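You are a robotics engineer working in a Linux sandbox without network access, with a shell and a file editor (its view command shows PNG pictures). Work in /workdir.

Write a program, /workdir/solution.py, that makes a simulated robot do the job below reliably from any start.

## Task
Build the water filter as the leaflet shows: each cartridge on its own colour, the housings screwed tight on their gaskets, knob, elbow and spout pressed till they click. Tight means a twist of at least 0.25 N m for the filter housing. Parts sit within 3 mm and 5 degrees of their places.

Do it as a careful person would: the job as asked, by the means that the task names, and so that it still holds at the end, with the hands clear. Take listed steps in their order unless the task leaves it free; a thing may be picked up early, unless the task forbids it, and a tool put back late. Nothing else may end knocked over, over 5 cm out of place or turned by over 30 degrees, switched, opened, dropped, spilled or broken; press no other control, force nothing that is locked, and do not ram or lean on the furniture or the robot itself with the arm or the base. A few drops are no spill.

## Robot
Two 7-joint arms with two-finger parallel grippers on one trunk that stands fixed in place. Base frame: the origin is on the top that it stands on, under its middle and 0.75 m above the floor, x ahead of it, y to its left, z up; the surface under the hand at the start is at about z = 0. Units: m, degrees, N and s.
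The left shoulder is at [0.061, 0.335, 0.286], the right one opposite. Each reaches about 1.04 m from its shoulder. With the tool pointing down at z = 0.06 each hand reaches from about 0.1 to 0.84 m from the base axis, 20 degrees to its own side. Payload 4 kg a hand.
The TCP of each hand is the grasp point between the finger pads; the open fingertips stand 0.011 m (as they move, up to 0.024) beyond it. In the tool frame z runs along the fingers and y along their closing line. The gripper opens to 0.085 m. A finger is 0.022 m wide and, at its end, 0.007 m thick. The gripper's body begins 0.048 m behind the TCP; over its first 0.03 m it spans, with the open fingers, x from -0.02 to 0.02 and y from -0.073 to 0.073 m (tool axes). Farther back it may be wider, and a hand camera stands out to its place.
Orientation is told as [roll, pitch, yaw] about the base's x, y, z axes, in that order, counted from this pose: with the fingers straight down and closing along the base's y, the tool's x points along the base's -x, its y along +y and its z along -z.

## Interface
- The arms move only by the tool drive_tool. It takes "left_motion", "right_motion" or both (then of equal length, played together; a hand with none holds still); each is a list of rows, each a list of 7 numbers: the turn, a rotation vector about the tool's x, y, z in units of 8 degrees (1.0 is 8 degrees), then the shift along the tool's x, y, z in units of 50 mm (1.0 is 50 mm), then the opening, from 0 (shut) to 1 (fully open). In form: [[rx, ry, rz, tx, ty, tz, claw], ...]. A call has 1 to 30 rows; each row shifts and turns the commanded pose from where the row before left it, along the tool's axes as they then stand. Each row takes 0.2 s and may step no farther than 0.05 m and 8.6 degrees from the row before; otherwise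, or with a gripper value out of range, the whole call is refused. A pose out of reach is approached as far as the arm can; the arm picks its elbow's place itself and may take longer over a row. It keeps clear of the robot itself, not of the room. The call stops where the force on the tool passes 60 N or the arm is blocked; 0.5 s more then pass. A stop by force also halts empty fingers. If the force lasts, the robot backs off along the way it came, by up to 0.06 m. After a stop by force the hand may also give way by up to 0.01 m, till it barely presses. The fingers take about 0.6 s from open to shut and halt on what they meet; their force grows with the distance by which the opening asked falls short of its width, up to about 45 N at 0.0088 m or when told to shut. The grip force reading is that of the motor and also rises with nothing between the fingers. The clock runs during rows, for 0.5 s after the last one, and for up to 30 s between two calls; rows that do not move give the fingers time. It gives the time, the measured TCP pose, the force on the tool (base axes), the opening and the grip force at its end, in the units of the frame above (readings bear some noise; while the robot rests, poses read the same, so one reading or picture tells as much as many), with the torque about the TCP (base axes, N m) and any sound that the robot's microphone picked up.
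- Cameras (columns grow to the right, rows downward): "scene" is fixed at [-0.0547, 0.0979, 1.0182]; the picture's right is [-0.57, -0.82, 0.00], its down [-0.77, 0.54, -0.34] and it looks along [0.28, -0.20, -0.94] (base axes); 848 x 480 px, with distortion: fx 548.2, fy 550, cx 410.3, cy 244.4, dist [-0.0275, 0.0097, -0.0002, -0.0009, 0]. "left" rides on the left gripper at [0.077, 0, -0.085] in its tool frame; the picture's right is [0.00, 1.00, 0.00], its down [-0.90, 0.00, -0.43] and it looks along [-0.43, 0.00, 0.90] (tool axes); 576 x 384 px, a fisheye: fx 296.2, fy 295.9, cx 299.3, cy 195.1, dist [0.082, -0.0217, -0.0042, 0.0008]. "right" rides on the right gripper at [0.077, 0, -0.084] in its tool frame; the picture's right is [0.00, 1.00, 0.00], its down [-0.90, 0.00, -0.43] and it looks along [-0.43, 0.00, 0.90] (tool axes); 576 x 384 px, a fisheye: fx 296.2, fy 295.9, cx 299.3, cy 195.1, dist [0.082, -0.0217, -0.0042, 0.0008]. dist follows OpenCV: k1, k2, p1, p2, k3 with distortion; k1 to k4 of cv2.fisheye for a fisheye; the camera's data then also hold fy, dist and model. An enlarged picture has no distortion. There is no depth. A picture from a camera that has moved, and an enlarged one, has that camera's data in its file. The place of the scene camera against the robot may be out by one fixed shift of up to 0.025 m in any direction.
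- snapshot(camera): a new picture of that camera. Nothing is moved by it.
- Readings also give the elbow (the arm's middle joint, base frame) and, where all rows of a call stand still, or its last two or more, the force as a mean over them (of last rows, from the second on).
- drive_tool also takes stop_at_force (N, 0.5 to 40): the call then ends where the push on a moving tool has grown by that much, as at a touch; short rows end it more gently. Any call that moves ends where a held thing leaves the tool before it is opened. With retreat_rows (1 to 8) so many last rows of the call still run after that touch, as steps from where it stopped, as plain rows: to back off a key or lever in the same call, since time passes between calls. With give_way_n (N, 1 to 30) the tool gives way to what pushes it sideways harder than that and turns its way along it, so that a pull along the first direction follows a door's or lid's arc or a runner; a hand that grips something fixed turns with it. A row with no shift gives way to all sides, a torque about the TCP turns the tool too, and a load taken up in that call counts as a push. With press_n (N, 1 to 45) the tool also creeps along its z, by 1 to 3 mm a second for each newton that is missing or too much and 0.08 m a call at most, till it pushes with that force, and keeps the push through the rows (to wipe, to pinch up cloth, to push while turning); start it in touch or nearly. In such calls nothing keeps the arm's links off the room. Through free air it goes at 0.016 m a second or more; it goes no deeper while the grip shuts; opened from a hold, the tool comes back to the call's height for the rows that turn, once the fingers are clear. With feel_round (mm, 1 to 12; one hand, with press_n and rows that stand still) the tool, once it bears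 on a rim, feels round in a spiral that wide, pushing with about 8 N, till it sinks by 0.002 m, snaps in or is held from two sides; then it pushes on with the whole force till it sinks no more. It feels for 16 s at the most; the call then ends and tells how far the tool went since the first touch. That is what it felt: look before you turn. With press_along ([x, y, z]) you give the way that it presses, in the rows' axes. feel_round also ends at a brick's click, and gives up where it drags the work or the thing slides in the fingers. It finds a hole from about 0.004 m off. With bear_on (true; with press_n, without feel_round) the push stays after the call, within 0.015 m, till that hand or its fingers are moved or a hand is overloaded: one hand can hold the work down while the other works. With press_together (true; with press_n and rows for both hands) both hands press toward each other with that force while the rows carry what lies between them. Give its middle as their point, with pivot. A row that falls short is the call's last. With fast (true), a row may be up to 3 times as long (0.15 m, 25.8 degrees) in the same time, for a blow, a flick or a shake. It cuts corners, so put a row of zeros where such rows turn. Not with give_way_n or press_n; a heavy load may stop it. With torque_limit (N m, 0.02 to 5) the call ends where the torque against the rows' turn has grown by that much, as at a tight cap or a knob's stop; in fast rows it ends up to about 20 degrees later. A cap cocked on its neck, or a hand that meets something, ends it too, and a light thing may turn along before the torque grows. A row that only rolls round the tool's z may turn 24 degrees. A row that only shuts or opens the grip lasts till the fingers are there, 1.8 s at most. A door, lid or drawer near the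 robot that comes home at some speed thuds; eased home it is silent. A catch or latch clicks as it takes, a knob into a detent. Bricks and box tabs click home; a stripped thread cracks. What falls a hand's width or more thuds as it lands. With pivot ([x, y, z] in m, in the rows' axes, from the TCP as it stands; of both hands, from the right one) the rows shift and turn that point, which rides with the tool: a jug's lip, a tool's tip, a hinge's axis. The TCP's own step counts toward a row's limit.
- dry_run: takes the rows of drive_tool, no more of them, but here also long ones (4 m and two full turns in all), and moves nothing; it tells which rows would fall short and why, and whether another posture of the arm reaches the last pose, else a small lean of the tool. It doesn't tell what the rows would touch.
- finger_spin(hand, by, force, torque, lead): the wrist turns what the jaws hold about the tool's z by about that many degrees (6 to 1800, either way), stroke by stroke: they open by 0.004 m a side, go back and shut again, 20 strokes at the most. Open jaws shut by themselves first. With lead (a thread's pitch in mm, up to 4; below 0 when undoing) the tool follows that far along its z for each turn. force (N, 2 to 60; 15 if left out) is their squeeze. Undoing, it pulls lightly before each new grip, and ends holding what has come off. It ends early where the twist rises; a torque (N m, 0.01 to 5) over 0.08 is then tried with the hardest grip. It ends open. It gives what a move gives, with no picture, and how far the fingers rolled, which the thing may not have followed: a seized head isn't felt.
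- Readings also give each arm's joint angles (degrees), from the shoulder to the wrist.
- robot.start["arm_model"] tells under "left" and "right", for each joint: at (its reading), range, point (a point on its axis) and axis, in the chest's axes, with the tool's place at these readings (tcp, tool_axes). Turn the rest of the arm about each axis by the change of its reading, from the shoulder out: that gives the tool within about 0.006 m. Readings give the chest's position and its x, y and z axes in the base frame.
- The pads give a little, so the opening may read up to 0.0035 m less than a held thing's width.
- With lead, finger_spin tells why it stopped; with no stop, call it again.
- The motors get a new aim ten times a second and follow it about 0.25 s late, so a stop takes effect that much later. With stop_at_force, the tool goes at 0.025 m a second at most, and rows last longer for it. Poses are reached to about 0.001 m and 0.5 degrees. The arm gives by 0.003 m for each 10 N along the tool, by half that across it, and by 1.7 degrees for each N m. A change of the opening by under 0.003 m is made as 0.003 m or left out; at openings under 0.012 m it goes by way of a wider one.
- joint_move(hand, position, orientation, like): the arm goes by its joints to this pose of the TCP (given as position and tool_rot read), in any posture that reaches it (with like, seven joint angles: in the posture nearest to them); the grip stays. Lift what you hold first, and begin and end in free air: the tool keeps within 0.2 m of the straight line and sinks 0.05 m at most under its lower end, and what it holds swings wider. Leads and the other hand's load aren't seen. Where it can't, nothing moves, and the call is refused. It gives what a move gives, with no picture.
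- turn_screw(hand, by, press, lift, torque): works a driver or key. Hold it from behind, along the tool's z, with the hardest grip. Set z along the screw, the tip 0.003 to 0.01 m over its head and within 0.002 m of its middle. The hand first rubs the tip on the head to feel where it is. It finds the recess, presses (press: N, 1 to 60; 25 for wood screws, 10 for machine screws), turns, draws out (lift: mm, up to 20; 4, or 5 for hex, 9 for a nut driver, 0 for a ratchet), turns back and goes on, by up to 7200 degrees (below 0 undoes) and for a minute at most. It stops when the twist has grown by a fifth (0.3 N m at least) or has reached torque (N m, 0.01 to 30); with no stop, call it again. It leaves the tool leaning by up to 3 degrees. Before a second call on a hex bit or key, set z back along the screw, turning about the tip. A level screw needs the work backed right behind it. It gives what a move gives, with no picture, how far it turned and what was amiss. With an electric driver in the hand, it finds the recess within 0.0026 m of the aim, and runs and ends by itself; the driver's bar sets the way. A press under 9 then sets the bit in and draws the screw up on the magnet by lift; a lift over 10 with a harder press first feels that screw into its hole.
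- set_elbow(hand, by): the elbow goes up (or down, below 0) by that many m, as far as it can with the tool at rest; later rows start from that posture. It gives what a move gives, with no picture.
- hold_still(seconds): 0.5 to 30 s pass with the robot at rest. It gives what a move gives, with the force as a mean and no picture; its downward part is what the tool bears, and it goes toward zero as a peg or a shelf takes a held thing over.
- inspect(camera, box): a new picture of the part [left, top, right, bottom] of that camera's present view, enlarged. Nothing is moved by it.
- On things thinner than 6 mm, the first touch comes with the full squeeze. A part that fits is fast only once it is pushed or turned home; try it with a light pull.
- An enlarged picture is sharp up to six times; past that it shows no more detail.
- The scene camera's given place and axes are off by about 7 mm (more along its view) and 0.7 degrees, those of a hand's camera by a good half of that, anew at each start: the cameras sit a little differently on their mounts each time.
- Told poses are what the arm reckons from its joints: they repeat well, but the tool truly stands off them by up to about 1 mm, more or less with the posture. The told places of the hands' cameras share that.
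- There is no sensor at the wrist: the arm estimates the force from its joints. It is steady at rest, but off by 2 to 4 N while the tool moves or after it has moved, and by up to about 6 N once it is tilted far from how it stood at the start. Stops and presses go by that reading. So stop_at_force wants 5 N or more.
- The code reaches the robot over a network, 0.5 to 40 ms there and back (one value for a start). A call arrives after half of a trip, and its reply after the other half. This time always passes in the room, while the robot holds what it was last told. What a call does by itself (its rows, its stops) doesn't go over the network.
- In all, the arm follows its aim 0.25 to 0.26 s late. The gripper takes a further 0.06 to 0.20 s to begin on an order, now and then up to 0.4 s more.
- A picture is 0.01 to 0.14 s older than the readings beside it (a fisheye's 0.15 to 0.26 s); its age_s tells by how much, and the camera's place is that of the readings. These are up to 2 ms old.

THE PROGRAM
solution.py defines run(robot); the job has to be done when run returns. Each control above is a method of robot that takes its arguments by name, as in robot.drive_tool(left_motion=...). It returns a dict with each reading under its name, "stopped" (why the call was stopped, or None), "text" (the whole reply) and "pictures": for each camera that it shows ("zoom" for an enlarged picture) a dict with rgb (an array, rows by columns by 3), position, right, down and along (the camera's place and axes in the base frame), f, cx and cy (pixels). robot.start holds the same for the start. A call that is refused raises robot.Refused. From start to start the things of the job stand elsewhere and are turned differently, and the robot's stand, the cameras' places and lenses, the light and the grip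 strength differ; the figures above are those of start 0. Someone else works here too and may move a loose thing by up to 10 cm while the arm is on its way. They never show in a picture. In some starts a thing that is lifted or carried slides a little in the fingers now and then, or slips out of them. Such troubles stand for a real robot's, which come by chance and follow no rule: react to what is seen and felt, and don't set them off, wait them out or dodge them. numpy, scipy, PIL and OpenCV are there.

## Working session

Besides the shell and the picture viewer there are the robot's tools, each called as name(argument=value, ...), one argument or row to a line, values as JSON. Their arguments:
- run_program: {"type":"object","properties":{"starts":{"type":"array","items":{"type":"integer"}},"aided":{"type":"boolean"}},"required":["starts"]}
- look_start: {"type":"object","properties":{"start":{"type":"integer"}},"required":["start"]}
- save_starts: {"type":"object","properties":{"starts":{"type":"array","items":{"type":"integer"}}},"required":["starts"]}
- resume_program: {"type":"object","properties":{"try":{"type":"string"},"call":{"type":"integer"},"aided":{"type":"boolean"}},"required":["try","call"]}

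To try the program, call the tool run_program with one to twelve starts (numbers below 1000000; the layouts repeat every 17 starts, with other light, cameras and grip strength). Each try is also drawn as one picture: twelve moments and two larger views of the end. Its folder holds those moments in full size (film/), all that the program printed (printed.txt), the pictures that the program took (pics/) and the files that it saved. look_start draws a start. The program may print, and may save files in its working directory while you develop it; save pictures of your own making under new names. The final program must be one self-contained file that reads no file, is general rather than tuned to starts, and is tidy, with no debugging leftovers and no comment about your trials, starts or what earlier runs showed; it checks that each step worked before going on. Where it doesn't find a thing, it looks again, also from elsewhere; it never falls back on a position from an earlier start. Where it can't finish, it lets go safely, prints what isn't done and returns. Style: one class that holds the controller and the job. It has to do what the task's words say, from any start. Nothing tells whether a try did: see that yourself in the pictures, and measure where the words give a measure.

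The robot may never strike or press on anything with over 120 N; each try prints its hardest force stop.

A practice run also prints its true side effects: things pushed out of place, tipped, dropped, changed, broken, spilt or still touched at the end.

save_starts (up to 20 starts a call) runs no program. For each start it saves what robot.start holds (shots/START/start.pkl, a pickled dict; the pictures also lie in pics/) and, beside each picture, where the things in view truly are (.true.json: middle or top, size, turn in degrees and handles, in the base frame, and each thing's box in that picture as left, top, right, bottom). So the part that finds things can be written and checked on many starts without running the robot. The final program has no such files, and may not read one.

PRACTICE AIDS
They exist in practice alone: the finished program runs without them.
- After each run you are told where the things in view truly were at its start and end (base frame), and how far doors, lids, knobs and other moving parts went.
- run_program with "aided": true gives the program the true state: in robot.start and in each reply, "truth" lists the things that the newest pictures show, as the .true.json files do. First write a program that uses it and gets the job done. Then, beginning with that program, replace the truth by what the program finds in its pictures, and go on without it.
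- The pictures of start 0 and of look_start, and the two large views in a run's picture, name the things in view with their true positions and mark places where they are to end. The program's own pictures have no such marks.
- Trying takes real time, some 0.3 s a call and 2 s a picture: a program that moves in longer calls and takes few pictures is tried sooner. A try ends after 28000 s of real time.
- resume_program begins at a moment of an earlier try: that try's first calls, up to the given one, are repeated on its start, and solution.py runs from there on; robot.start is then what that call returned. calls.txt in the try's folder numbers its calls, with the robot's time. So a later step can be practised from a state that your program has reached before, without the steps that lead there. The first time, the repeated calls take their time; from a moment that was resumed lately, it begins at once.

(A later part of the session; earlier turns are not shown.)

```bash
cd /workdir; sed -n 262,490p src/e_job.py
```

```text
    def missing(self, kind):
        return kind.count - sum(thing.kind is kind for thing in self.things)

    def loose(self, *kinds):
        return [thing for kind in kinds for thing in self.things if thing.kind is kind and thing.seat is None]

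    def bare_spots(self):
        """A few places where the pictures show nothing but table or tray."""
        spots, heights = [], self.relief()[-1]
        for station in STATIONS:
            view = self.overlook(nearer_hand(station), station)
            if view:
                places = lattice((0.14, -0.62, 0), (0.5, 0.3, 0), 0.01)
                room = sample(bare_room(view), pixels(view, places)[None])[0] * view.camera[2, 3] / view.f
                for place in places[np.argsort(-room)[:np.sum(room > 0.06)]]:
                    if heights[cells(place)] < 0 and all(norm(place - spot) > 0.1 for spot in spots):
                        spots.append(place)
            if len(spots) > 3:
                break
        return spots

    def sightings(self, views, kind, rests):
        """Where the newest view seems to show a part, resting in one of these ways or in its socket; the best first."""
        places = lattice((-0.12, -0.9, TRAY_FLOOR), (0.66, 0.6, TRAY_FLOOR), kind.step)
        places = places[in_picture(views[-1], places) & (self.ground[cells(places)] < 0.06)]
        places[(abs(apply(inv(self.base.pose), places)[:, :2]) < (0.14, 0.065)).all(1), 2] = DECK
        places[:, 2] += self.base.pose[2, 3]
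        shown = [self.veiled(view) for view in views]
        found = [entry for rest in rests for entry in search(shown, kind, rest_poses(kind, [rest], places, kind.step))
                 if not clashes(kind, entry[1], self.things)]
        if self.lost and kind is self.steps[0][0]:
            found += search(shown, kind, self.base.pose @ self.steps[0][1] @ lifts(kind))[:1]
        return [pose for score, pose in sorted(found, key=lambda entry: -entry[0]) if score > kind.sure]

    def note(self, kind, pose, view):
        thing = new_thing(kind, pose)
        thing.colour = colour_at(view, apply(pose, np.outer(np.linspace(0.01, 0.06, 9), Z)))
        self.things.append(thing)
        return thing

    def detect(self, views):
        """Notes the parts that show in the newest view as they are laid out."""
        for kind in PARTS:
            for rest in kind.rests[:kind.usual]:
                for pose in self.sightings(views, kind, [rest]) if self.missing(kind) else ():
                    if self.missing(kind) and not clashes(kind, pose, self.loose(kind)):
                        self.note(kind, pose, views[-1])

    def recover(self, views, doubts):
        """Forgets the parts that are gone from their places in the newest view, and looks there for fallen ones.

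        A place is passed over where a part was supposed, and not found, as many times as doubts.
        """
        for thing in self.loose(*PARTS):
            shown = [self.veiled(views[-1], thing)]
            in_sight = match(shown, thing.kind.wires, thing.pose, 0, lambda view, points: 1)[0] > 0.9
            if in_sight and likeness(shown, thing.kind, thing.pose) < 0.12:
                self.forget(thing)
        for kind in filter(self.missing, PARTS):
            for pose in self.sightings(views, kind, kind.rests)[:5]:
                errors = sum(thing.kind is kind and distance(thing.pose, pose) < 0.012 for thing in self.lost)
                if self.missing(kind) and errors < doubts and not clashes(kind, pose, self.loose(kind)):
                    self.locate(self.note(kind, pose, views[-1]), views[-1])

    def locate(self, thing, view):
        """Measures a fallen thing from two sides, as it may lean on something."""
        kind, centre = thing.kind, middle(thing.kind, thing.pose)
        views = (self.overlook(nearer_hand(centre), centre + aside * Y, 0, 0.27, thing) for aside in (0.07, -0.07))
        views = [self.veiled(near, thing) for near in views if near] or [self.veiled(view, thing)]
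        ray, tilts = view.camera[:3, 3] - centre, np.arange(-25, 26, 5)
        places = centre + np.outer(np.arange(-0.008, 0.025, 0.004), ray / ray[2])
        poses = shift(*places.T)[:, None, None] @ turn(X, tilts)[:, None] @ turn(Y, tilts) @ shift(*-centre) @ thing.pose
        score, pose = best_fit(views, outline(kind, thing.pose), [(thing.pose, (0.003, 0.003, 0.003, 2, 2, 5)),
                                                                  (poses, (0.003, 0.003, 0.003, 5, 5, 5))])
        if score and likeness(views, kind, pose) > 0.8 * kind.sure:
            thing.pose = pose
        else:
            self.forget(thing)

    def survey(self):
        """Looks for all missing parts, beginning where the last one was lost."""
        stations = STATIONS
        if self.lost:
            near = middle(self.lost[-1].kind, self.lost[-1].pose) * (1, 1, 0)
            stations = [near, *STATIONS[np.argsort(norm(STATIONS - near, axis=1))]]
        for doubts, bearing in enumerate((0, 70, -70), 2):
            views = []
            for spot in stations:
                view = any(map(self.missing, PARTS)) and self.overlook(nearer_hand(spot), spot, bearing)
                if view:
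                    views.append(view)
                    if self.lost or bearing:
                        self.recover(views, doubts)
                    else:
                        self.detect(views)
        if any(map(self.missing, PARTS)):
            raise RuntimeError("not found: " + ", ".join(kind.name for kind in PARTS if self.missing(kind)))

    def find_base(self, hand, near):
        """Looks for the base, with whatever is on it, and returns the view that shows it."""
        kind = self.base.kind if self.base else BASE
        for step in ((0, 0, 0), (0, -0.12, 0), (0, 0.14, 0), (0.08, 0, 0), (0, 0.3, 0)):
            view = self.overlook(hand, near + step)
            if view:
                if self.load and self.load.hand == hand:
                    hide_behind(view, self.load.pose, self.load.kind.pieces)
                places = (near + step) * (1, 1, 0) + lattice((-0.16, -0.16, 0), (0.16, 0.16, 0), kind.step)
                for score, pose in search([view], kind, rest_poses(kind, kind.rests, places, kind.step))[:1]:
                    if score > kind.sure:
                        if not self.base:
                            self.base = new_thing(kind, pose)
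                            self.things.append(self.base)
                        self.move_base(pose)
                        return view
        raise RuntimeError("the base isn't found")

    def move_base(self, pose):
        self.base.pose = pose
        for thing in self.things:
            if thing.seat is not None:
                thing.pose = pose @ thing.seat

    def calibrate(self, hand):
        """Finds how the hand's camera really sits, from its own fingers and from views all round the base."""
        self.set_fingers(hand, FULL_OPENING)
        sights = [(self.look(hand, apply(self.tool(hand), pad[:, :3].mean(0)), 0.026), pad) for pad in FINGERS]
        for view, _ in sights:
            view.veil[3:-3, 3:-3] = 9
        tools = self.tool(hand) @ shift(*lattice([-0.012] * 3, [0.012] * 3, 0.001).T)
        seen = tools[sum(match([view], pad[::2], tools, 0.0012) for view, pad in sights).argmax()]
        self.mounts[hand] = mount = inv(seen) @ self.tool(hand) @ self.mounts[hand]
        views = [self.find_base(hand, self.base.pose[:3, 3] if self.base else np.array([0.34, -0.14, 0]))]
        self.ground = surroundings(body(BASE, self.base.pose)[:, 0].max() + 0.012, self.base.pose[1, 3])
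        views += filter(None, (self.overlook(hand, middle(BASE, self.base.pose), way, 0.34) for way in (110, -110)))

        def place(unknowns):
            to_camera, base = inv(moved(mount, unknowns[:6])), moved(self.base.pose, unknowns[6:12])
            return 2 * [to_camera] + [to_camera @ inv(shift(*error) @ view.tool) @ base
                                      for view, error in zip(views, unknowns[12:].reshape(-1, 3))]

        sigma = [*[0.003] * 3, *[0.008] * 3, 0.005, 0.005, 0.0007, 0.002, 0.002, 0.02, *[0.0003] * 3 * len(views)]
        spans = np.geomspace([0.001] * 2 + [0.008] * len(views), [0.0004] * 2 + [0.0007] * len(views), 11)
        unknowns = adjust(sights + [(view, BASE.wires) for view in views], place, sigma, spans)
        self.mounts[hand] = moved(mount, unknowns[:6])
        self.move_base(moved(self.base.pose, unknowns[6:12]))
        for view in views:
            view.camera = view.tool @ self.mounts[hand]
        if min(match([view], BASE.wires, self.base.pose, 0.002)[0] for view in views[1:]) < 0.3:
            raise RuntimeError(f"the {hand} camera's views of the base don't agree")
        self.neck_colours = [colour_at(views[-1], placed(self.base.pose @ neck, ring(0.031, 0.01))[:, :3])
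                             for neck in NECKS]

    def follow(self, thing, view, reach=0.01):
        """Measures a resting thing afresh, and tells whether it shows within reach of where it was."""
        kind, centre = thing.kind, shift(*middle(thing.kind, thing.pose))
        spins = np.array([0] if kind.round and lean(thing.pose) < 30 or thing is self.base else [0, -8, 8])
        around = (shift(*lattice((-reach, -reach, 0), (reach, reach, 0), 0.002).T)[:, None]
                  @ centre @ turn(Z, spins) @ inv(centre) @ thing.pose)
        wires, sigma = outline(kind, thing.pose), (0.003, 0.003, *play(kind, thing.pose), 5)
        wires = wires[in_picture(view, apply(thing.pose, wires[:, :3]))]
        guesses = [(thing.pose, (0.001, 0.001, 0.0003, 0.1, 0.1, 0.5))] * (thing is self.base) + [(around, sigma)]
        score, pose = best_fit([self.veiled(view, thing)], wires, guesses)
        if score:
            thing.pose = pose
            self.move_base(self.base.pose)
        return score > 0

    def follow_load(self, view):
        """Measures how the held thing sits in the fingers; it may have slid down or swung between them."""
        thing, view = self.load, self.veiled(view, self.load)
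        view.camera, down = self.mounts[thing.hand], -view.tool[2, :3]
        points = np.vstack(thing.kind.pieces)
        pinch = points[norm(apply(thing.grip, points) - (fingertip(thing.width) - 0.008) * Z, axis=1).argmin()]
        if thing.kind is GASKET:
            slips, sigmas = turn(X, np.arange(-15, 16, 3)), 2 * [(0.001, 0.0005, 0.0002, 4, 1.5, 2)]
        else:
            slips = shift(*np.outer(np.arange(-0.002, 0.021, 0.002), down).T)
            sigmas = (0.0005, 0.0005, 0.0005, 0.5, 1, 0.5), (0.001, 0.0005, 0.002, 1, 2, 1)
        pivot = shift(*apply(thing.grip, pinch))
        slipped = pivot @ slips[:, None] @ turn(Y, np.arange(-16, 17, 2)) @ inv(pivot) @ thing.grip
        score, grip = best_fit([view], outline(thing.kind), zip((thing.grip, slipped), sigmas), pinch)
        if score:
            thing.grip, thing.pose = grip, view.tool @ grip
        return score > 0

    def forget(self, thing):
        self.things = [other for other in self.things if other is not thing]
        self.lost.append(thing)

    def examine(self, thing, hand, seat):
        """Looks at the base and at a part that was let go over a seat: in its socket, or else somewhere near."""
        kind = thing.kind
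        view = self.look(hand, middle(kind, thing.pose), 0.07 + 0.3 * kind.top)
        self.follow(self.base, view, 0.006)
        socket = self.base.pose @ seat
        if kind is GASKET:
            astray = socket @ turn(Z, np.arange(0, 360, 30)[:, None]) @ lifts(kind)[3:-2] @ turn(Y, 9)
        else:
            astray = shift(z=-self.offset(thing, seat)[2, 3]) @ lifts(kind) @ thing.pose
        score, pose = best_fit([self.veiled(view, thing)], kind.wires, [
            (socket @ lifts(kind), (0.0005, 0.0005, 0.002, 2, 2, 4)), (astray, (0.002, 0.002, 0.002, 3, 3, 4))])
        if not score:
            self.forget(thing)
            raise RuntimeError(f"the {kind.name} doesn't show on its seat")
        thing.pose = pose

    # ------------------------------------------------------------ handling

    def holds(self, hand, width):
        return -0.004 < self.state[hand + "_gripper_width"] - width < 0.003

    def straddle(self, thing, hand, grasp, width):
        """Brings the open fingers down round a thing, looking at it before and after."""
        kind = thing.kind
        top = body(kind, thing.pose)[:, 2].max()
        lift = shift(z=top + 0.015 - apply(thing.pose @ grasp, hand_cloud(width))[:, 2].min())
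        self.travel(hand, lift @ thing.pose @ grasp)
        self.set_fingers(hand, width + kind.room)
        for above, reach in ((True, 0.012), (False, 0.004)):
            if not self.follow(thing, self.look(hand, middle(kind, thing.pose), kind.radius + 0.02), reach):
                self.forget(thing)
                raise RuntimeError(f"the {kind.name} isn't where it was")
            self.settle(hand, (lift if above else UPRIGHT) @ thing.pose @ grasp)
            if above:
                self.lower(hand, thing.pose @ grasp)

    def pick(self, plan):
        thing, hand, kind = plan.thing, plan.hand, plan.thing.kind
```

```bash
cd /workdir; cat src/c_parts.py src/d_space.py
```

```text
# ---------------------------------------------------------------- the parts and the gripper
# A part's frame has its origin under its foot and z along its axis. Nose and nozzle point along y.

NECKS = [shift(x, -0.028) for x in (-0.088, 0.0, 0.088)]
INLET, STEM, OUTLET = shift(-0.110, 0.042), shift(0.044, 0.042), shift(0.110, 0.042)
TRAY_FLOOR, DECK, RIM = 0.004, 0.030, 0.046
THREAD_START, PITCH = 0.042, 0.003
STROKE, TIGHT = 120, 0.45  # degrees and N m, for screwing
FULL_OPENING, FINGER_ROOM = 0.085, 0.014


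def lattice(low, high, step=0.003):
    axes = [np.linspace(a, b, 1 + int(np.ceil(abs(b - a) / step))) for a, b in zip(low, high)]
    return np.stack(np.meshgrid(*axes), -1).reshape(-1, 3)


def rod(radius, low, high, step=0.003):
    points = lattice((-radius, -radius, low), (radius, radius, high), step)
    points[:, :2] *= radius / np.maximum(norm(points[:, :2], axis=1, keepdims=True), radius)
    return points


def gripper_pieces(opening):
    """The hand as convex clouds of points, in the tool frame: four for each finger, then its body."""
    inner, tip = opening / 2, fingertip(opening)
    swing = np.degrees(np.arctan2(inner - 0.0049, tip + 0.0325))
    knuckle = apply(shift(y=0.0306, z=-0.083) @ turn(X, 41.2 - swing), (0, 0.0315, -0.0041))
    link = np.linspace(knuckle, (0, inner + 0.0257, tip - 0.051), 6)[:, None]
    finger = [lattice((-0.011, inner, tip - 0.005), (0.011, inner + 0.007, tip), 0.008),
              lattice((-0.011, inner, tip - 0.038), (0.011, inner + 0.013, tip - 0.005), 0.012),
              lattice((-0.018, inner + 0.006, tip - 0.055), (0.018, inner + 0.026, tip - 0.042), 0.014),
              (link + lattice((-0.014, -0.007, 0), (0.014, 0.007, 0.005), 0.014)).reshape(-1, 3)]
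    body = [lattice((-0.021, -0.045, -0.095), (0.021, 0.045, -0.049), 0.012),
            lattice((0.035, -0.018, -0.125), (0.103, 0.018, -0.08), 0.015),
            lattice((0.04, -0.05, -0.19), (0.095, 0.05, -0.135), 0.03),
            rod(0.04, -0.15, -0.08, 0.018), rod(0.05, -0.33, -0.15, 0.03)]
    return finger + [piece * [1, -1, 1] for piece in finger] + body


def grasps(width, lows, pitches, spins, offset=0.0, dip=None):
    """Styles of grasp, each a row of tool poses in a part's frame. The pads end at the height low.

    A round part may be put down in another spin than it was taken in; for others each spin is a style of its own.
    A dip makes them grasps for a fallen part: the pads then reach only so far past its axis.
    """
    styles = []
    for low, pitch, row in product(lows, pitches, [spins] if spins is ROUND else spins[:, None]):
        sin, cos = abs(np.sin(np.radians(pitch))), np.cos(np.radians(pitch))
        back = np.sign(pitch) * (0.008 * sin + 0.011 * abs(cos) - dip) if dip else 0
        poses = (shift(y=offset, z=low + 0.008 * cos + 0.011 * sin) @ turn(Z, row) @ shift(x=back) @ turn(Y, pitch)
                 @ DOWN @ shift(z=0.008 - fingertip(width)))
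        styles.append(Record(width=width, poses=poses, drawback=0.5 if dip else 0))
    return styles


def finger_wires():
    """The edges of the fully open finger pads that a hand's own camera sees."""
    lines = [((0.011, 0.049, -0.025), (0.011, 0.049, 0.006)), ((0.011, 0.0439, -0.025), (0.011, 0.0439, 0.006)),
             ((-0.011, 0.0425, -0.02), (-0.011, 0.0425, 0.006)), ((-0.006, 0.0425, 0.0111), (0.006, 0.0425, 0.0111)),
             ((0.011, 0.0444, -0.0264), (0.011, 0.0485, -0.0264)), ((0.0098, 0.044, 0.00926), (0.0098, 0.048, 0.00926))]
    pad = np.vstack([edge(a, b, X, X, 12) for a, b in lines])
    return [placed(np.diag([1, -1, 1, 1]), pad), pad]


def base_wires():
    necks = [placed(neck, ring(0.045, 0.0186, out=-1), ring(0.0462, 0.0233, count=12), ring(0.0488, 0.0051, count=8))
             for neck in NECKS]
    return np.vstack([*necks, rectangle(0.136, 0.061, 0.026, 1, 20, 0.004), rectangle(0.136, 0.061, 0.007, -1, 20, 0.004),
                      placed(INLET, ring(0.046, 0.0119, count=16)), placed(STEM, ring(0.043, 0.0103, count=8)),
                      placed(OUTLET, ring(0.0485, 0.013, count=8), ring(0.0467, 0.0073, count=8))])


def elbow_wires():
    corner = edge((0.007, 0.007, 0.0204), (0.007, 0.007, 0.0364), X, Y, 6, 0.002)
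    nose = placed(shift(z=0.0292) @ turn(X, -90), tube((0, 0, 0.010), (0, 0, 0.021), 0.0074, 6),
                  ring(0.0215, 0.0074, count=16), ring(0.0256, 0.005, count=12))
    return np.vstack([nose, *(placed(turn(Z, 90 * k), corner) for k in range(4)),
                      rectangle(0.007, 0.007, 0.0364, 1, 6, 0.002), rectangle(0.007, 0.007, 0.0204, -1, 6, 0.002)])


def spout_wires():
    bends = apply(shift(y=0.025, z=0.110) @ turn(X, np.arange(0, -181, -30)), (0, -0.025, 0))
    return np.vstack([tube((0, 0, 0.022), (0, 0, 0.047), 0.0095, 6), ring(0.0485, 0.0095, count=16),
                      tube((0, 0, 0.052), bends[0], 0.0044, 12),
                      *(tube(a, b, 0.0044, 3) for a, b in zip(bends, bends[1:]))])


def housing_wires():
    return np.vstack([ring(0, 0.029, up=-1), ring(0, 0.0245, -1, 0), ring(0.016, 0.029, up=0, count=12),
                      ring(0.016, 0.0264, up=0, count=12), tube((0, 0, 0.018), (0, 0, 0.072), 0.028, 10),
                      ring(0.0927, 0.0282, up=0), ring(0.097, 0.0282), ring(0.1, 0.0252, out=0)])


def lying(height, *turns):
    return [shift(z=height) @ turn(axis, angle) for axis, angle in turns]


def part(name, wires, pieces, rests, styles=(), **traits):
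    """A kind of part.

    The first usual of its rests are how it is laid out; if it is propped, the first one needs a holder or rack.
    It is searched for on a grid of this step, is taken for found above the score sure, and upright it may stray
    by play in height and tilt. The open fingers leave room, the shut ones are asked to squeeze. Hover, mouth and
    home are heights of its foot over its seat: where it is lined up, where it enters and where it ends.
    """
    points = np.vstack(pieces)
    in_hand = [apply(inv(style.poses[0]), points) for style in styles]
    styles = [style for style, held in zip(styles, in_hand) if held[abs(held[:, 0]) < 0.024, 2].min() > -0.045]
    poses, widths, drawbacks = (np.array([getattr(style, key) for style in styles])
                                for key in ("poses", "width", "drawback"))
    defaults = dict(count=1, round=True, stem=[], contrasts=[], usual=1, propped=False, step=0.004,
                    play=(0.002, 0.5, 0.5), room=FINGER_ROOM, squeeze=0, hover=0.08, mouth=RIM, home=DECK, snaps=False)
    return Record(name=name, wires=wires, pieces=pieces, rests=rests, grasps=poses, widths=widths, drawbacks=drawbacks,
                  top=points[:, 2].max(), radius=norm(points - (points.min(0) + points.max(0)) / 2, axis=1).max(),
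                  **{**defaults, **traits})


ROUND, ACROSS, ALONG = np.arange(0, 360, 10), np.array([90, 270]), np.array([0, 180])
SLANTS = np.array([pitch for pitch in range(-144, 145, 6) if abs(pitch) > 20])
UPRIGHT = shift()
LIGHT, DARK, RED, BLUE = (0.3, 0.4, 0.3), (-0.3, -0.4, -0.3), (1, -1, 0), (-1, 0, 1)
FINGERS = finger_wires()
BASE = part(
    "base", base_wires(), rests=[UPRIGHT], round=False, step=0.008, sure=0.4, play=(0.001, 0.15, 0.15),
    contrasts=[contrast(DARK, 0.4, *((placed(neck, ring(0.04, 0.009, count=2)), placed(neck, ring(DECK, 0.04, count=2)))
                                     for neck in NECKS)),
               contrast(BLUE, 0.3, [placed(INLET, ring(RIM, r, count=4)) for r in (0.0095, 0.022)])],
    pieces=[lattice((-0.14, -0.065, 0), (0.14, 0.065, DECK)), apply(STEM, rod(0.0105, DECK, 0.056)),
            *(apply(neck, rod(0.024, DECK, 0.05)) for neck in NECKS),
            *(apply(neck @ turn(Z, way), lattice((0.01, -0.006, 0.042), (0.0225, 0.006, RIM), 0.02))
              for neck in NECKS for way in range(0, 360, 30)),
            *(apply(port, rod(0.0135, DECK, 0.05)) for port in (INLET, OUTLET))])
ELBOW = part(
    "elbow", elbow_wires(), stem=[tube((0, 0, 0.002), (0, 0, 0.011), 0.006, 5), ring(0, 0.006, up=-1, count=20)],
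    rests=[UPRIGHT, *lying(0.009, (Y, 90), (Y, -90), (X, 90)), *lying(0.038, (Y, 180))], round=False, sure=0.33,
    contrasts=[contrast(BLUE, 0.3, [tube((0, -0.005, 0.029), (0, 0.019, 0.029), r, 2) for r in (0.003, 0.018)])],
    pieces=[rod(0.006, 0, 0.018), lattice((-0.009, -0.009, 0.018), (0.009, 0.026, 0.038))],
    styles=[*grasps(0.018, [0.021], np.arange(-54, 55, 3), ACROSS),
            *grasps(0.0346, [0.021], np.arange(-54, 55, 3), ALONG, offset=0.0083),
            *grasps(0.018, [0.019], SLANTS, ACROSS, dip=0.007),
            *grasps(0.0346, [0.018], SLANTS, ALONG, offset=0.0083, dip=0.008)],
    propped=True, play=(0.0002, 0.5, 0.5), hover=0.075, snaps=True)
KNOB = part(
    "knob", np.vstack([ring(0.0205, 0.0119, rounding=0.001), ring(0, 0.013, up=-1),
                       tube((0, 0, 0.002), (0, 0, 0.018), 0.013, 5)]),
    rests=[UPRIGHT, *lying(0.013, (Y, 90))], sure=0.4,
    contrasts=[contrast(DARK, 0.3, [ring(0.011, r, 0, 0, 6) for r in (0.007, 0.024)])],
    pieces=[rod(0.013, 0, 0.022)],
    styles=[*grasps(0.026, [0.008], np.arange(-54, 55, 6), ROUND), *grasps(0.026, [0.001], SLANTS, ROUND, dip=0.007)],
    hover=0.085, mouth=0.056, home=0.042, snaps=True)
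GASKET = part(
    "gasket", np.vstack([ring(0.0015 + up * 0.0013, 0.0264 + out * 0.0019, up, out, 36, 0.0002)
                         for up in (1, -1) for out in (1, -1)]),
    count=3, rests=[shift(z=0.008), UPRIGHT], propped=True, sure=0.3, play=(0.002, 5, 5),
    contrasts=[contrast(RED, 0.25, [ring(0.002, r, 0, 0, 8) for r in (0.0264, 0.035)])],
    pieces=[rod(0.0285, 0, 0.003)], room=0.0065, squeeze=0.0035,
    styles=[Record(width=0.0065, poses=turn(Z, ROUND) @ shift(y=0.0252, z=0.0246) @ DOWN, drawback=0)])
CARTRIDGE = part(
    "cartridge", np.vstack([ring(0.085, 0.0181), ring(0.085, 0.0066, out=0, count=12), ring(0.077, 0.0181, up=0),
                            ring(0, 0.0181, up=-1), ring(0.0075, 0.0181, up=0, count=12),
                            tube((0, 0, 0.008), (0, 0, 0.077), 0.0178)]),
    count=3, rests=[UPRIGHT, *lying(0.0175, (Y, 90))], sure=0.45,
    pieces=[rod(0.0175, 0, 0.05), rod(0.0175, 0.05, 0.085)],
    styles=[*grasps(0.035, [0.052], np.arange(-56, 57, 8), ROUND), *grasps(0.035, [0.048], SLANTS, ROUND, dip=0.005)],
    mouth=0.049)
HOUSING = part(
    "housing", housing_wires(), count=3, rests=[UPRIGHT, *lying(0.028, (Y, 90))], usual=2, step=0.005, sure=0.3,
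    contrasts=[contrast(LIGHT, 0.2, [ring(0.1, r, out=0, count=8) for r in (0.019, 0.036)], leans=(0, 45)),
               contrast(LIGHT, 0.2, [ring(z, 0.028, 0, count=9) for z in (0.009, 0.03)], leans=(45, 180)),
               contrast(BLUE, 0.1, [tube((0, 0, 0.015), (0, 0, 0.07), r, 3) for r in (0.017, 0.038)], leans=(45, 180))],
    pieces=[rod(0.029, 0, 0.06), rod(0.0285, 0.06, 0.1)],
    styles=[*grasps(0.0553, [0.07, 0.052, 0.03], np.arange(-136, 137, 8), ROUND)], hover=0.135, home=0.033)
SPOUT = part(
    "spout", spout_wires(), stem=[tube((0, 0, 0.001), (0, 0, 0.007), 0.0068, 3), ring(0, 0.0068, up=-1, count=16)],
    rests=[turn(X, -3), *lying(0.011, (Y, 92), (Y, -92))], round=False, step=0.005, sure=0.28,
    pieces=[rod(0.0095, 0, 0.049), rod(0.0045, 0.049, 0.11),
            lattice((-0.0045, -0.0045, 0.11), (0.0045, 0.0545, 0.14))],
    styles=[*grasps(0.009, [0.072], np.arange(-48, 49, 3), ACROSS, offset=0.004),
            *grasps(0.009, [0.056, 0.07], SLANTS[abs(SLANTS) > 35], ALONG, dip=0.0055)],
    propped=True, play=(0.0005, 2, 2), mouth=0.049, snaps=True)
PARTS = (HOUSING, GASKET, CARTRIDGE, KNOB, ELBOW, SPOUT)
HOLDER = rod(0.013, 0, 0.017)
COLUMN = Record(pieces=[rod(0.052, z, z + 0.04, 0.004) for z in np.arange(0, 0.35, 0.04)])


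def body(kind, pose):
    return apply(pose, np.vstack(kind.pieces))


def middle(kind, pose):
    corners = np.vstack([(piece.min(0), piece.max(0)) for piece in kind.pieces])
    return apply(pose, (corners.min(0) + corners.max(0)) / 2)


def lifts(kind):
    """A part's poses in its socket, from all the way in to just outside."""
    return shift(z=np.arange(kind.home, kind.mouth + 0.004, 0.002))


def clashes(kind, pose, things):
    """Whether the part would reach well into one of the things."""
    core = apply(pose, np.vstack([(piece[::7] + piece.mean(0)) / 2 for piece in kind.pieces]))
    for thing in things:
        apart = norm(middle(thing.kind, thing.pose) - middle(kind, pose))
        if apart < 0.25 and cKDTree(core).query(body(thing.kind, thing.pose))[0].min() < 0.003:
            if kind is not GASKET or thing.kind is not BASE:
                return True
        if apart < 0.015 and thing.kind is kind:
            return True
    return False


def rest_poses(kind, rests, places, step):
    """The part in each of these ways of resting, with its middle over each place and turned all ways."""
    poses = []
    for rest in rests:
        centred = shift(*-middle(kind, rest)[:2]) @ rest
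        size = norm(apply(centred, kind.wires[:, :3])[:, :2], axis=1).max()
        count = 1 if kind.round and lean(rest) % 180 == 0 else 8 + int(4.5 * size / step)
        poses.append(shift(*places.T)[:, None] @ (turn(Z, np.arange(count) * 360 / count) @ centred))
    return np.concatenate([batch.reshape(-1, 4, 4) for batch in poses])


def new_thing(kind, pose):
    """A thing on the table. Its grip is its pose in the hand that holds it, its seat its pose on the base."""
    return Record(kind=kind, pose=pose, origin=pose, hand=None, width=None, grip=None, seat=None, colour=None,
                  fast=False, misses=0)


# ---------------------------------------------------------------- the work space

CELL, GRID_CORNER, GRID_SIZE = 0.002, np.array([-0.5, -1.1]), (700, 900)
MARGINS, PENALTIES = (0.003, 0.006, 0.012, 0.03), (np.inf, 3, 1, 0.2)
TRAY_RIM = 0.012
RESTS = {"left": shift(0.46, 0.42, 0.42) @ turn(Z, 190) @ DOWN, "right": shift(0.0, -0.63, 0.38) @ turn(Z, 80) @ DOWN}
STATIONS = np.array([(0.30, -0.40, 0), (0.24, -0.58, 0), (0.28, 0.17, 0), (0.08, -0.58, 0), (0.34, -0.14, 0),
                     (0.45, -0.5, 0), (0.2, 0.0, 0), (0.36, 0.4, 0), (0.45, 0.1, 0), (0.28, -0.74, 0)])


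def cells(points):
    index = np.clip((points[..., :2] - GRID_CORNER) / CELL + 0.5, 0, np.subtract(GRID_SIZE, 1)).astype(int)
    return index[..., 0], index[..., 1]


def surroundings(front, middle_y):
    """A height map of what is kept off: the camera pole, the wall, and the leaflet that leans back from x = front."""
    x, y = np.indices(GRID_SIZE) * CELL + GRID_CORNER[:, None, None]
    heights = np.where((x > front) & (abs(y - middle_y) < 0.31), 1.4 * (x - front), -1)
    heights[(x > 0.67) | (np.hypot(x, y) < 0.075)] = 1
    return heights.astype(np.float32)


def hand_cloud(width):
    """Points all over a hand, with its fingers both on a thing of this width and off it."""
    return np.vstack(gripper_pieces(min(width + FINGER_ROOM, FULL_OPENING)) + gripper_pieces(width)[:8])


def nearer_hand(place):
    return "left" if place[1] > -0.25 else "right"
```

```bash
cd /workdir; cat src/a_geom.py src/b_wire.py
```

```text
"""Builds the water filter of the leaflet with two arms and their hand cameras.

Things are found by matching wire models to the edges in enlarged pictures. Each grasp is planned
for reach and clearance at both ends, and each part is measured in the fingers before it is fitted.
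Poses are 4 x 4 matrices, lengths are in m and angles in degrees.
"""
from contextlib import suppress
from itertools import permutations, product
from types import SimpleNamespace as Record

import cv2
import numpy as np
from scipy.spatial import cKDTree
from scipy.spatial.transform import Rotation

inv, norm = np.linalg.inv, np.linalg.norm
X, Y, Z = np.eye(3)
HANDS = ("left", "right")


# ---------------------------------------------------------------- geometry

def shift(x=0.0, y=0.0, z=0.0):
    """Translations; the arguments may be arrays."""
    xyz = np.stack(np.broadcast_arrays(x, y, z), -1)
    pose = np.tile(np.eye(4), xyz.shape[:-1] + (1, 1))
    pose[..., :3, 3] = xyz
    return pose


def turn(axis, degrees):
    """Rotations about an axis; the angle may be an array."""
    vectors = np.radians(degrees)[..., None] * np.asarray(axis, float)
    pose = np.tile(np.eye(4), vectors.shape[:-1] + (1, 1))
    pose[..., :3, :3] = Rotation.from_rotvec(vectors.reshape(-1, 3)).as_matrix().reshape(vectors.shape + (3,))
    return pose


def frame(position, axes):
    pose = shift(*position)
    pose[:3, :3] = axes
    return pose


def moved(pose, step):
    """The pose shifted by step[:3] and turned about its own origin by the rotation vector step[3:]."""
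    return frame(pose[:3, 3] + step[:3], Rotation.from_rotvec(step[3:]).as_matrix() @ pose[:3, :3])


def apply(pose, points):
    return np.asarray(points, float) @ np.swapaxes(pose[..., :3, :3], -1, -2) + (
        pose[..., None, :3, 3] if np.ndim(points) > 1 else pose[..., :3, 3])


def rotation_between(a, b):
    """The rotation vector, in degrees and in a's axes, that turns a into b."""
    return Rotation.from_matrix(a[:3, :3].T @ b[:3, :3]).as_rotvec(degrees=True)


def distance(a, b):
    return norm(a[..., :3, 3] - b[..., :3, 3], axis=-1)


def lean(pose):
    """The angle between a pose's z axis and the vertical."""
    return np.degrees(np.arccos(np.clip(pose[..., 2, 2], -1, 1)))


def heading(vector):
    return np.degrees(np.arctan2(vector[..., 1], vector[..., 0]))


def raised(pose, level):
    return shift(z=np.maximum(level - pose[..., 2, 3], 0)) @ pose


def wrap(degrees):
    return (degrees + 180) % 360 - 180


DOWN = turn(Y, 180)


# ---------------------------------------------------------------- arm kinematics

def arm_layout(model, chest):
    """Shoulder place, link lengths and joint senses, from the arm stretched out at zero angles."""
    pose, points, axes = chest, [], []
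    for point, axis, at in zip(model["point"], model["axis"], model["at"]):
        points.append(apply(pose, point))
        axes.append(pose[:3, :3] @ axis)
        pose = pose @ shift(*point) @ turn(np.array(axis) / norm(axis), -at) @ inv(shift(*point))
    heights = [points[1][2], points[3][2], points[5][2], apply(pose, model["tcp"])[2]]
    return Record(shoulder=np.array([*points[0][:2], heights[0]]), links=np.diff(heights),
                  sense=np.sign([axis[2 - i % 2] for i, axis in enumerate(axes)]),
                  limits=np.array(model["range"], float))


def arm_forward(arm, joints):
    """The elbow, wrist and tool poses at these joint angles."""
    angles = np.moveaxis(np.asarray(joints) * arm.sense, -1, 0)
    elbow = shift(*arm.shoulder) @ turn(Z, angles[0]) @ turn(Y, angles[1]) @ shift(z=arm.links[0])
    wrist = elbow @ turn(Z, angles[2]) @ turn(Y, angles[3]) @ shift(z=arm.links[1])
    tool = wrist @ turn(Z, angles[4]) @ turn(Y, angles[5]) @ shift(z=arm.links[2]) @ turn(Z, angles[6] + 180)
    return elbow, wrist, tool


def euler_angles(pose):
    """The turns about z, y and z again that make up a rotation."""
    return np.stack([heading(pose[..., :3, 2]), lean(pose), heading(pose[..., 2, :2] * [-1, 1])], -1)


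def arm_inverse(arm, tool, swivel=0):
    """Joint angles for tool poses, with the elbow up or swung aside by swivel.

    Also tells by how many degrees they keep off limits and singularities.
    """
    upper, fore, hand = arm.links
    span = tool[..., :3, 3] - hand * tool[..., :3, 2] - arm.shoulder
    length, radius = norm(span, axis=-1), norm(span[..., :2], axis=-1)
    bend = np.arccos(np.clip((length ** 2 - upper ** 2 - fore ** 2) / (2 * upper * fore), -1, 1))
    lift = np.arctan2(radius, span[..., 2]) - np.arctan2(fore * np.sin(bend), upper + fore * np.cos(bend))
    bend, lift = np.degrees(bend), np.degrees(lift)
    upper_arm = turn(span / length[..., None], swivel) @ turn(Z, heading(span)) @ turn(Y, lift)
    shoulder = euler_angles(upper_arm)
    shoulder = np.where(abs(shoulder[..., 2:]) > 90, wrap(shoulder * [1, -1, 1] + [180, 0, 180]), shoulder)
    wrist = euler_angles(np.swapaxes(upper_arm @ turn(Y, bend), -1, -2) @ tool @ turn(Z, 180))
    joints = np.concatenate([shoulder, bend[..., None], wrist], -1) * arm.sense
    room = np.minimum(joints - arm.limits[:, 0], arm.limits[:, 1] - joints) - [25, 0, 0, 0, 50, 0, 12]
    return joints, np.minimum(room.min(-1), np.minimum(bend - 20, wrist[..., 1] - 4))


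def posture(arm, tools):
    """For coming down on tool poses: the cost of the best posture, infinite if there is none, and its swivel."""
    swivels, costs = np.array([0, 30, -30]), []
    for swivel in swivels:
        joints, room = arm_inverse(arm, np.array([raised(tools, level) for level in (0, 0.14, 0.28)]), swivel)
        cost = np.maximum(15 - room.min(0), 0) / 8 + 1.5 * (abs(joints[..., 6]).max(0) / 150) ** 4 + abs(swivel) / 25
        costs.append(np.where((room.min(0) > 0) & (np.ptp(joints, axis=0).max(-1) < 60), cost, np.inf))
    return np.min(costs, axis=0), swivels[np.argmin(costs, axis=0)]


def tuck(arm, joints, reach, level):
    """These joint angles, but with the hand pointing down at this reach from the shoulder."""
    near = arm_inverse(arm, shift(arm.shoulder[0] + reach, arm.shoulder[1], max(level, 0.6 - reach)) @ DOWN)[0]
    return np.where(np.arange(7) % 2, near, joints)


def fingertip(opening):
    """How far the fingertips stand beyond the TCP at this opening."""
    return np.sqrt(0.0571 ** 2 - (opening / 2 - 0.0049) ** 2) - 0.0325


# ---------------------------------------------------------------- pictures

def make_view(picture, camera):
    """An enlarged (pinhole) picture. Its veil holds, for each pixel, the depth beyond which nothing shows."""
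    rgb = picture["rgb"].astype(np.float32)
    log = np.log(cv2.GaussianBlur(rgb, (0, 0), 0.9) + 0.25 * rgb.mean() + 1)
    veil = np.pad(np.full(np.subtract(rgb.shape[:2], 6), 9, np.float32), 3)
    return Record(rgb=rgb, log=log, veil=veil, maps={}, camera=camera, f=picture["f"],
                  centre=np.array([picture["cx"], picture["cy"]]))


def hide_behind(view, pose, pieces):
    """Adds convex pieces to the view's veil, each hiding what lies beyond its top."""
    for piece in pieces:
        depth = apply(inv(view.camera) @ pose, piece)[:, 2]
        if depth.min() > 0.02:
            outline = cv2.convexHull(pixels(view, apply(pose, piece)).astype(np.int32))
            covered = cv2.fillConvexPoly(np.zeros(view.veil.shape, np.uint8), outline, 1) > 0
            top = depth[piece[:, 2] > piece[:, 2].max() - 0.004].max()
            view.veil[covered] = np.minimum(view.veil[covered], top + 0.002)


def camera_pose(picture):
    axes = np.array([picture["right"], picture["down"], picture["along"]]).T
    return frame(picture["position"], Rotation.from_matrix(axes).as_matrix())


def pixels(view, points):
    local = apply(inv(view.camera), points)
    return view.centre + view.f * local[..., :2] / np.maximum(local[..., 2:], 1e-3)


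def in_picture(view, points, beyond=0.0):
    return (abs(pixels(view, points) / len(view.veil) - 0.5) < 0.5 + beyond).all(-1)


def sample(image, at):
    at = at.astype(np.float32)
    return cv2.remap(image, at[..., 0], at[..., 1], cv2.INTER_LINEAR, borderMode=cv2.BORDER_REPLICATE)


def colour_at(view, points):
    """The median colour at some points, as two hues and a lightly weighted brightness."""
    red, green, blue = np.log(np.median(sample(view.rgb, pixels(view, points)[None])[0], axis=0) + 8)
    return np.array([red - green, blue - green, 0.3 * green])


# ---------------------------------------------------------------- wire models
# A model has one row per edge point: place, tangent, the normals of the two faces that meet there,
# and a radius. A row without faces always shows.
# A row with a radius stands for the outline of a rounded edge or tube about that place.

SHOWS = 0.2  # the least score of a thing that is looked at from near by
MODEL_ERROR = 0.0002


def wire(places, tangents, face_a, face_b, radius):
    rows = np.column_stack(np.broadcast_arrays(places, tangents, face_a, face_b))
    return np.vstack([np.column_stack([rows, np.full(len(rows), r)]) for r in np.unique([radius, -radius])])


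def ring(z, radius, up=1, out=1, count=24, rounding=0.0):
    """A circle about z, between a flat face that looks up or down and a wall that looks out or in."""
    radial = turn(Z, np.arange(count) * 360 / count)[:, :3, 0]
    return wire(z * Z + radius * radial, np.cross(Z, radial), up * Z, out * radial, rounding)


def edge(a, b, face_a, face_b, count=8, rounding=0.0):
    a, way = np.array(a, float), np.subtract(b, a)
    return wire(a + np.outer(np.arange(0.5, count) / count, way), way / norm(way), face_a, face_b, rounding)


def tube(a, b, radius, count=8):
    return edge(a, b, 0 * Z, 0 * Z, count, radius)


def rectangle(x, y, z, up=1, count=8, rounding=0.0):
    """The four level edges of a block with these half widths."""
    return np.vstack([placed(turn(Z, 90 * k), edge((a, -b, z), (a, b, z), up * Z, X, count, rounding))
                      for k, (a, b) in enumerate(2 * [(x, y), (y, x)])])


def placed(pose, *models):
    model = np.vstack(models)
    model[:, :3] = apply(pose, model[:, :3])
    model[:, 3:12] = (model[:, 3:12].reshape(-1, 3) @ pose[:3, :3].T).reshape(-1, 9)
    return model


def project(view, model, poses):
    """How a model's points show in a view, for poses in the camera's frame."""
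    model, poses = model.astype(poses.dtype), poses.reshape(-1, 4, 4)
    back, origin = poses[:, :3, :3].transpose(0, 2, 1), poses[:, None, :3, 3]
    points, tangents = model[:, :3] @ back + origin, model[:, 3:6] @ back
    eye = -(origin @ poses[:, :3, :3])[:, 0]
    seen = np.zeros(points.shape[:2], bool)
    for normals in (model[:, 6:9], model[:, 9:12]):
        seen |= eye @ normals.T > (model[:, :3] * normals).sum(1)
    seen |= ~model[:, 6:12].any(1)
    rounded = model[:, 12] != 0
    if rounded.any():
        side = np.cross(tangents[:, rounded], points[:, rounded])
        size = np.sqrt(np.maximum((side * side).sum(-1) - model[rounded, 12] ** 2, 1e-8))
        side *= (np.sign(model[rounded, 12]) / size)[..., None]
        points[:, rounded] += side * abs(model[rounded, 12:])
        side = side @ poses[:, :3, :3]
        seen[:, rounded] = np.minimum(*((side * model[rounded, k:k + 3]).sum(-1) for k in (6, 9))) > -0.05
    depth = np.maximum(points[..., 2], 0.01)
    flat = points[..., :2] / depth[..., None]
    at = flat * view.f + view.centre.astype(poses.dtype)
    height, width = view.rgb.shape[:2]
    cells = (np.clip(at[..., 1] + 0.5, 0, height - 1).astype(np.int32) * width
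             + np.clip(at[..., 0] + 0.5, 0, width - 1).astype(np.int32))
    return Record(at=at, tangents=tangents[..., :2] - flat * tangents[..., 2:], depth=depth, cells=cells,
                  facing=seen, seen=seen & (depth < view.veil.take(cells)))


def nearest_edges(view, at, normals, span):
    """Along each normal, the offset in pixels of the best edge within span, and how distinct it is (0 to 1)."""
    steps = np.arange(-np.ceil(span) - 1.5, np.ceil(span) + 2, 0.5)
    lines = at[:, None] + steps[:, None] * normals[:, None]
    aside = (normals[:, ::-1] * [1.5, -1.5])[:, None]
    profile = sum(sample(view.log, lines + k * aside) for k in (-1, 0, 1)) / 3
    slope = norm(profile[:, 2:] - profile[:, :-2], axis=2)
    before, peak, after, steps = slope[:, :-2], slope[:, 1:-1], slope[:, 2:], steps[2:-2]
    merit = (peak >= before) * (peak > after) * np.minimum(peak, 0.12) * np.exp(-(steps / span) ** 2)
    best = np.arange(len(at)), merit.argmax(1)
    bulge = np.minimum(before - 2 * peak + after, -1e-9)[best]
    offsets = steps[best[1]] + 0.25 * (before - after)[best] / bulge
    return offsets, (merit[best] > 0) * np.clip((peak[best] - 0.012) / 0.025, 0, 1)


def adjust(sights, place, sigma, spans):
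    """Fits unknowns to the edges in pictures.

    sights lists pairs of view and model; place(unknowns) gives each model's pose in its camera's frame;
    sigma tells how far each unknown may stray from zero; spans are the search widths, round by round.
    """
    sigma = np.maximum(np.asarray(sigma, float), 1e-7)
    unknowns = np.zeros(len(sigma))
    for span in spans:
        poses = np.array([place(unknowns + step) for step in 1e-6 * np.eye(len(sigma) + 1, len(sigma), -1)])
        slopes, offsets, weights, widths = [], [], [], []
        for index, (view, model) in enumerate(sights):
            shown = project(view, model, poses[:, index])
            use = np.flatnonzero(shown.seen[0])
            if len(use) < 8:
                continue
            at, tangents = shown.at[:, use], shown.tangents[0, use]
            normals = tangents[:, ::-1] * [1, -1] / (norm(tangents, axis=1, keepdims=True) + 1e-9)
            width = max(np.broadcast_to(span, len(sights))[index] * view.f / np.median(shown.depth[0, use]), 2.0)
            offset, weight = nearest_edges(view, at[0], normals, width)
            slopes.append(((at[1:] - at[0]) * normals).sum(-1).T / 1e-6)
            offsets.append(offset)
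            weights.append(weight)
            widths.append(np.full(len(use), width))
        if not slopes:
            break
        slopes, offsets, weights, widths = map(np.concatenate, (slopes, offsets, weights, widths))
        step = np.zeros(len(sigma))
        for part in (1, 0.7, 0.5, 0.35, 0.25, 0.25):
            trust = weights / (1 + ((offsets - slopes @ step) / (part * widths)) ** 2) ** 2 / (0.4 * widths) ** 2
            step = np.linalg.solve(slopes.T @ (trust[:, None] * slopes) + np.diag(sigma ** -2),
                                   slopes.T @ (trust * offsets) - unknowns / sigma ** 2)
        unknowns += step
    return unknowns


def edge_map(view, reach):
    """For twelve directions, how much more than its surroundings each pixel lies near an edge that runs so."""
    if "gaps" not in view.maps:
        dx, dy = (cv2.Sobel(view.log, cv2.CV_32F, k, 1 - k, scale=125) for k in (1, 0))
        along = np.degrees(np.arctan2(2 * (dx * dy).sum(2), (dx * dx - dy * dy).sum(2))) / 2 + 90
        on_edge = cv2.Canny(dx.astype(np.int16), dy.astype(np.int16), 22, 40, L2gradient=True) > 0
        view.maps["gaps"] = [cv2.distanceTransform(np.uint8(~(on_edge & (abs(wrap(2 * (along - angle))) < 34))),
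                                                   cv2.DIST_L2, 3) for angle in np.arange(7.5, 180, 15)]
    if reach not in view.maps:
        near = [np.maximum(1 - (gap / reach) ** 2, 0) for gap in view.maps["gaps"]]
        view.maps[reach] = np.array([layer - cv2.blur(layer, (6 * reach + 25,) * 2) for layer in near])
    return view.maps[reach]


def bare_room(view):
    """For each pixel, how many pixels away the nearest marked edge or the picture's border is."""
    smooth = cv2.GaussianBlur(view.log, (0, 0), 1)
    slope = norm([cv2.Sobel(smooth, cv2.CV_32F, k, 1 - k, scale=1 / 8) for k in (1, 0)], axis=0).max(2)
    return cv2.distanceTransform(np.uint8((slope < 0.035) & (view.veil > 1)), cv2.DIST_L2, 5)


def match(views, model, poses, slack, gain=None, share=0.8):
    """For many poses, the mean gain of the model's points: by default, for lying within slack of an edge.

    Where less than this share of the points is in sight, the rest of the share counts as missed.
    """
    poses = poses.reshape(-1, 4, 4)
    middles = apply(poses, model[:, :3].mean(0))
    hits, count, whole = np.zeros((3, len(poses)))
    for view in views:
        inside = np.flatnonzero(in_picture(view, middles, 0.1))
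        if not len(inside):
            continue
        reach = int(np.clip(slack * view.f / np.median(norm(middles[inside] - view.camera[:3, 3], axis=1)), 2, 30))
        for batch in np.array_split(inside, 1 + len(inside) * len(model) // 50000):
            shown = project(view, model, (inv(view.camera) @ poses[batch]).astype(np.float32))
            if gain:
                gains = gain(view, shown)
            else:
                way = np.arctan2(shown.tangents[..., 1], shown.tangents[..., 0]) * (12 / np.pi) + 24
                gains = edge_map(view, reach).take(way.astype(np.int32) % 12 * view.veil.size + shown.cells)
            hits[batch] += (shown.seen * gains).sum(1)
            count[batch] += shown.seen.sum(1)
            whole[batch] = np.maximum(whole[batch], shown.facing.sum(1))
    return hits / np.maximum(count, share * whole + 0.01)


def contrast(weights, need, *pairs, leans=(0, 180)):
    """A test that a mix of log red, green and blue is higher by need on one model than on its partner.

    Poses that lean otherwise than given pass untested.
    """
    model = np.vstack([pair[side] for side in (0, 1) for pair in pairs])

    def gain(view, shown):
        if weights not in view.maps:
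            view.maps[weights] = view.log @ np.float32(weights)
        inner, outer = np.split(view.maps[weights].take(shown.cells), 2, axis=1)
        shown.seen, shown.facing = (np.logical_and(*np.split(mask, 2, axis=1)) for mask in (shown.seen, shown.facing))
        return np.clip((inner - outer) / need, -0.5, 1)

    def test(views, poses):
        poses = poses.reshape(-1, 4, 4)
        scores, due = np.ones(len(poses)), (lean(poses) >= leans[0]) & (lean(poses) <= leans[1])
        scores[due] = match(views, model, poses[due], 0, gain)
        return scores

    return test


def outline(kind, pose=None):
    """A part's wire model. Its stem is left out where it stands upright, and so in a holder or port."""
    return kind.wires if pose is not None and lean(pose) < 30 else np.vstack([kind.wires, *kind.stem])


def play(kind, pose):
    """How far a resting part may be off in height and in its two tilts."""
    return np.array(kind.play if lean(pose) < 30 else (0.002, 2, 2))


def likeness(views, kind, pose):
    """How well the pictures show the part at this pose."""
    painted = np.prod([np.clip(1.3 * test(views, pose)[0], 0, 1) for test in kind.contrasts])
    return match(views, outline(kind, pose), pose, 0.002)[0] * painted


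def refine(views, model, pose, sigma, span, pivot=None):
    """The pose, fitted to the edges. It may stray by sigma: three lengths, and three angles about the pivot.

    How large a small thing looks tells little of its distance, so each view has a scale of its own.
    """
    centre = model[:, :3].mean(0)
    pivot = shift(*(centre if pivot is None else pivot))

    def pose_at(step):
        return moved(pose @ pivot, step[:6]) @ inv(pivot)

    def place(step):
        seen = inv([view.camera for view in views]) @ pose_at(step)
        return shift(*(step[6:] * apply(seen, centre).T)) @ seen

    scales = [MODEL_ERROR / norm(model[:, :3].std(0))] * len(views)
    return pose_at(adjust([(view, model) for view in views], place, [*sigma[:3], *np.radians(sigma[3:]), *scales],
                          np.geomspace(span, 0.0005, 7)))


def best_fit(views, model, guesses, pivot=None):
    """The score and pose of the best fit. Each guess is some poses and a sigma; the earlier ones are favoured."""
    best = 0, None
    for poses, sigma in guesses if len(model) > 8 else ():
        poses = poses.reshape(-1, 4, 4)
        pose = refine(views, model, poses[match(views, model, poses, 0.002, share=0.3).argmax()], sigma, 0.002, pivot)
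        score = match(views, model, pose, 0.001, share=0.3)[0]
        if score > max(best[0] + 0.08, SHOWS):
            best = score, pose
    return best


def search(views, kind, poses):
    """The distinct likely poses of a part, starting from a grid of poses, as (score, pose) with the best first."""
    model, sigma = outline(kind, poses[0]), (0.01, 0.01, *play(kind, poses[0]) * [1.5, 0.25, 0.25], 10)
    for test in kind.contrasts:
        poses = poses[test(views, poses) > 0.3]
    for every, keep in ((7, 20000), (1, 1500)):
        poses = poses[np.argsort(-match(views, model[::every], poses, kind.step))[:keep]]
    found = []
    while len(poses) and len(found) < 14:
        pose = refine(views, model, poses[0], sigma, 1.2 * kind.step)
        found.append((likeness(views, kind, pose), pose))
        alike = poses[:, :3, 2 if kind.round else 1] @ poses[0, :3, 2 if kind.round else 1] > 0.8
        poses = poses[~(alike & (distance(poses, poses[0]) < 0.02))]
    return sorted(found, key=lambda entry: -entry[0])
```

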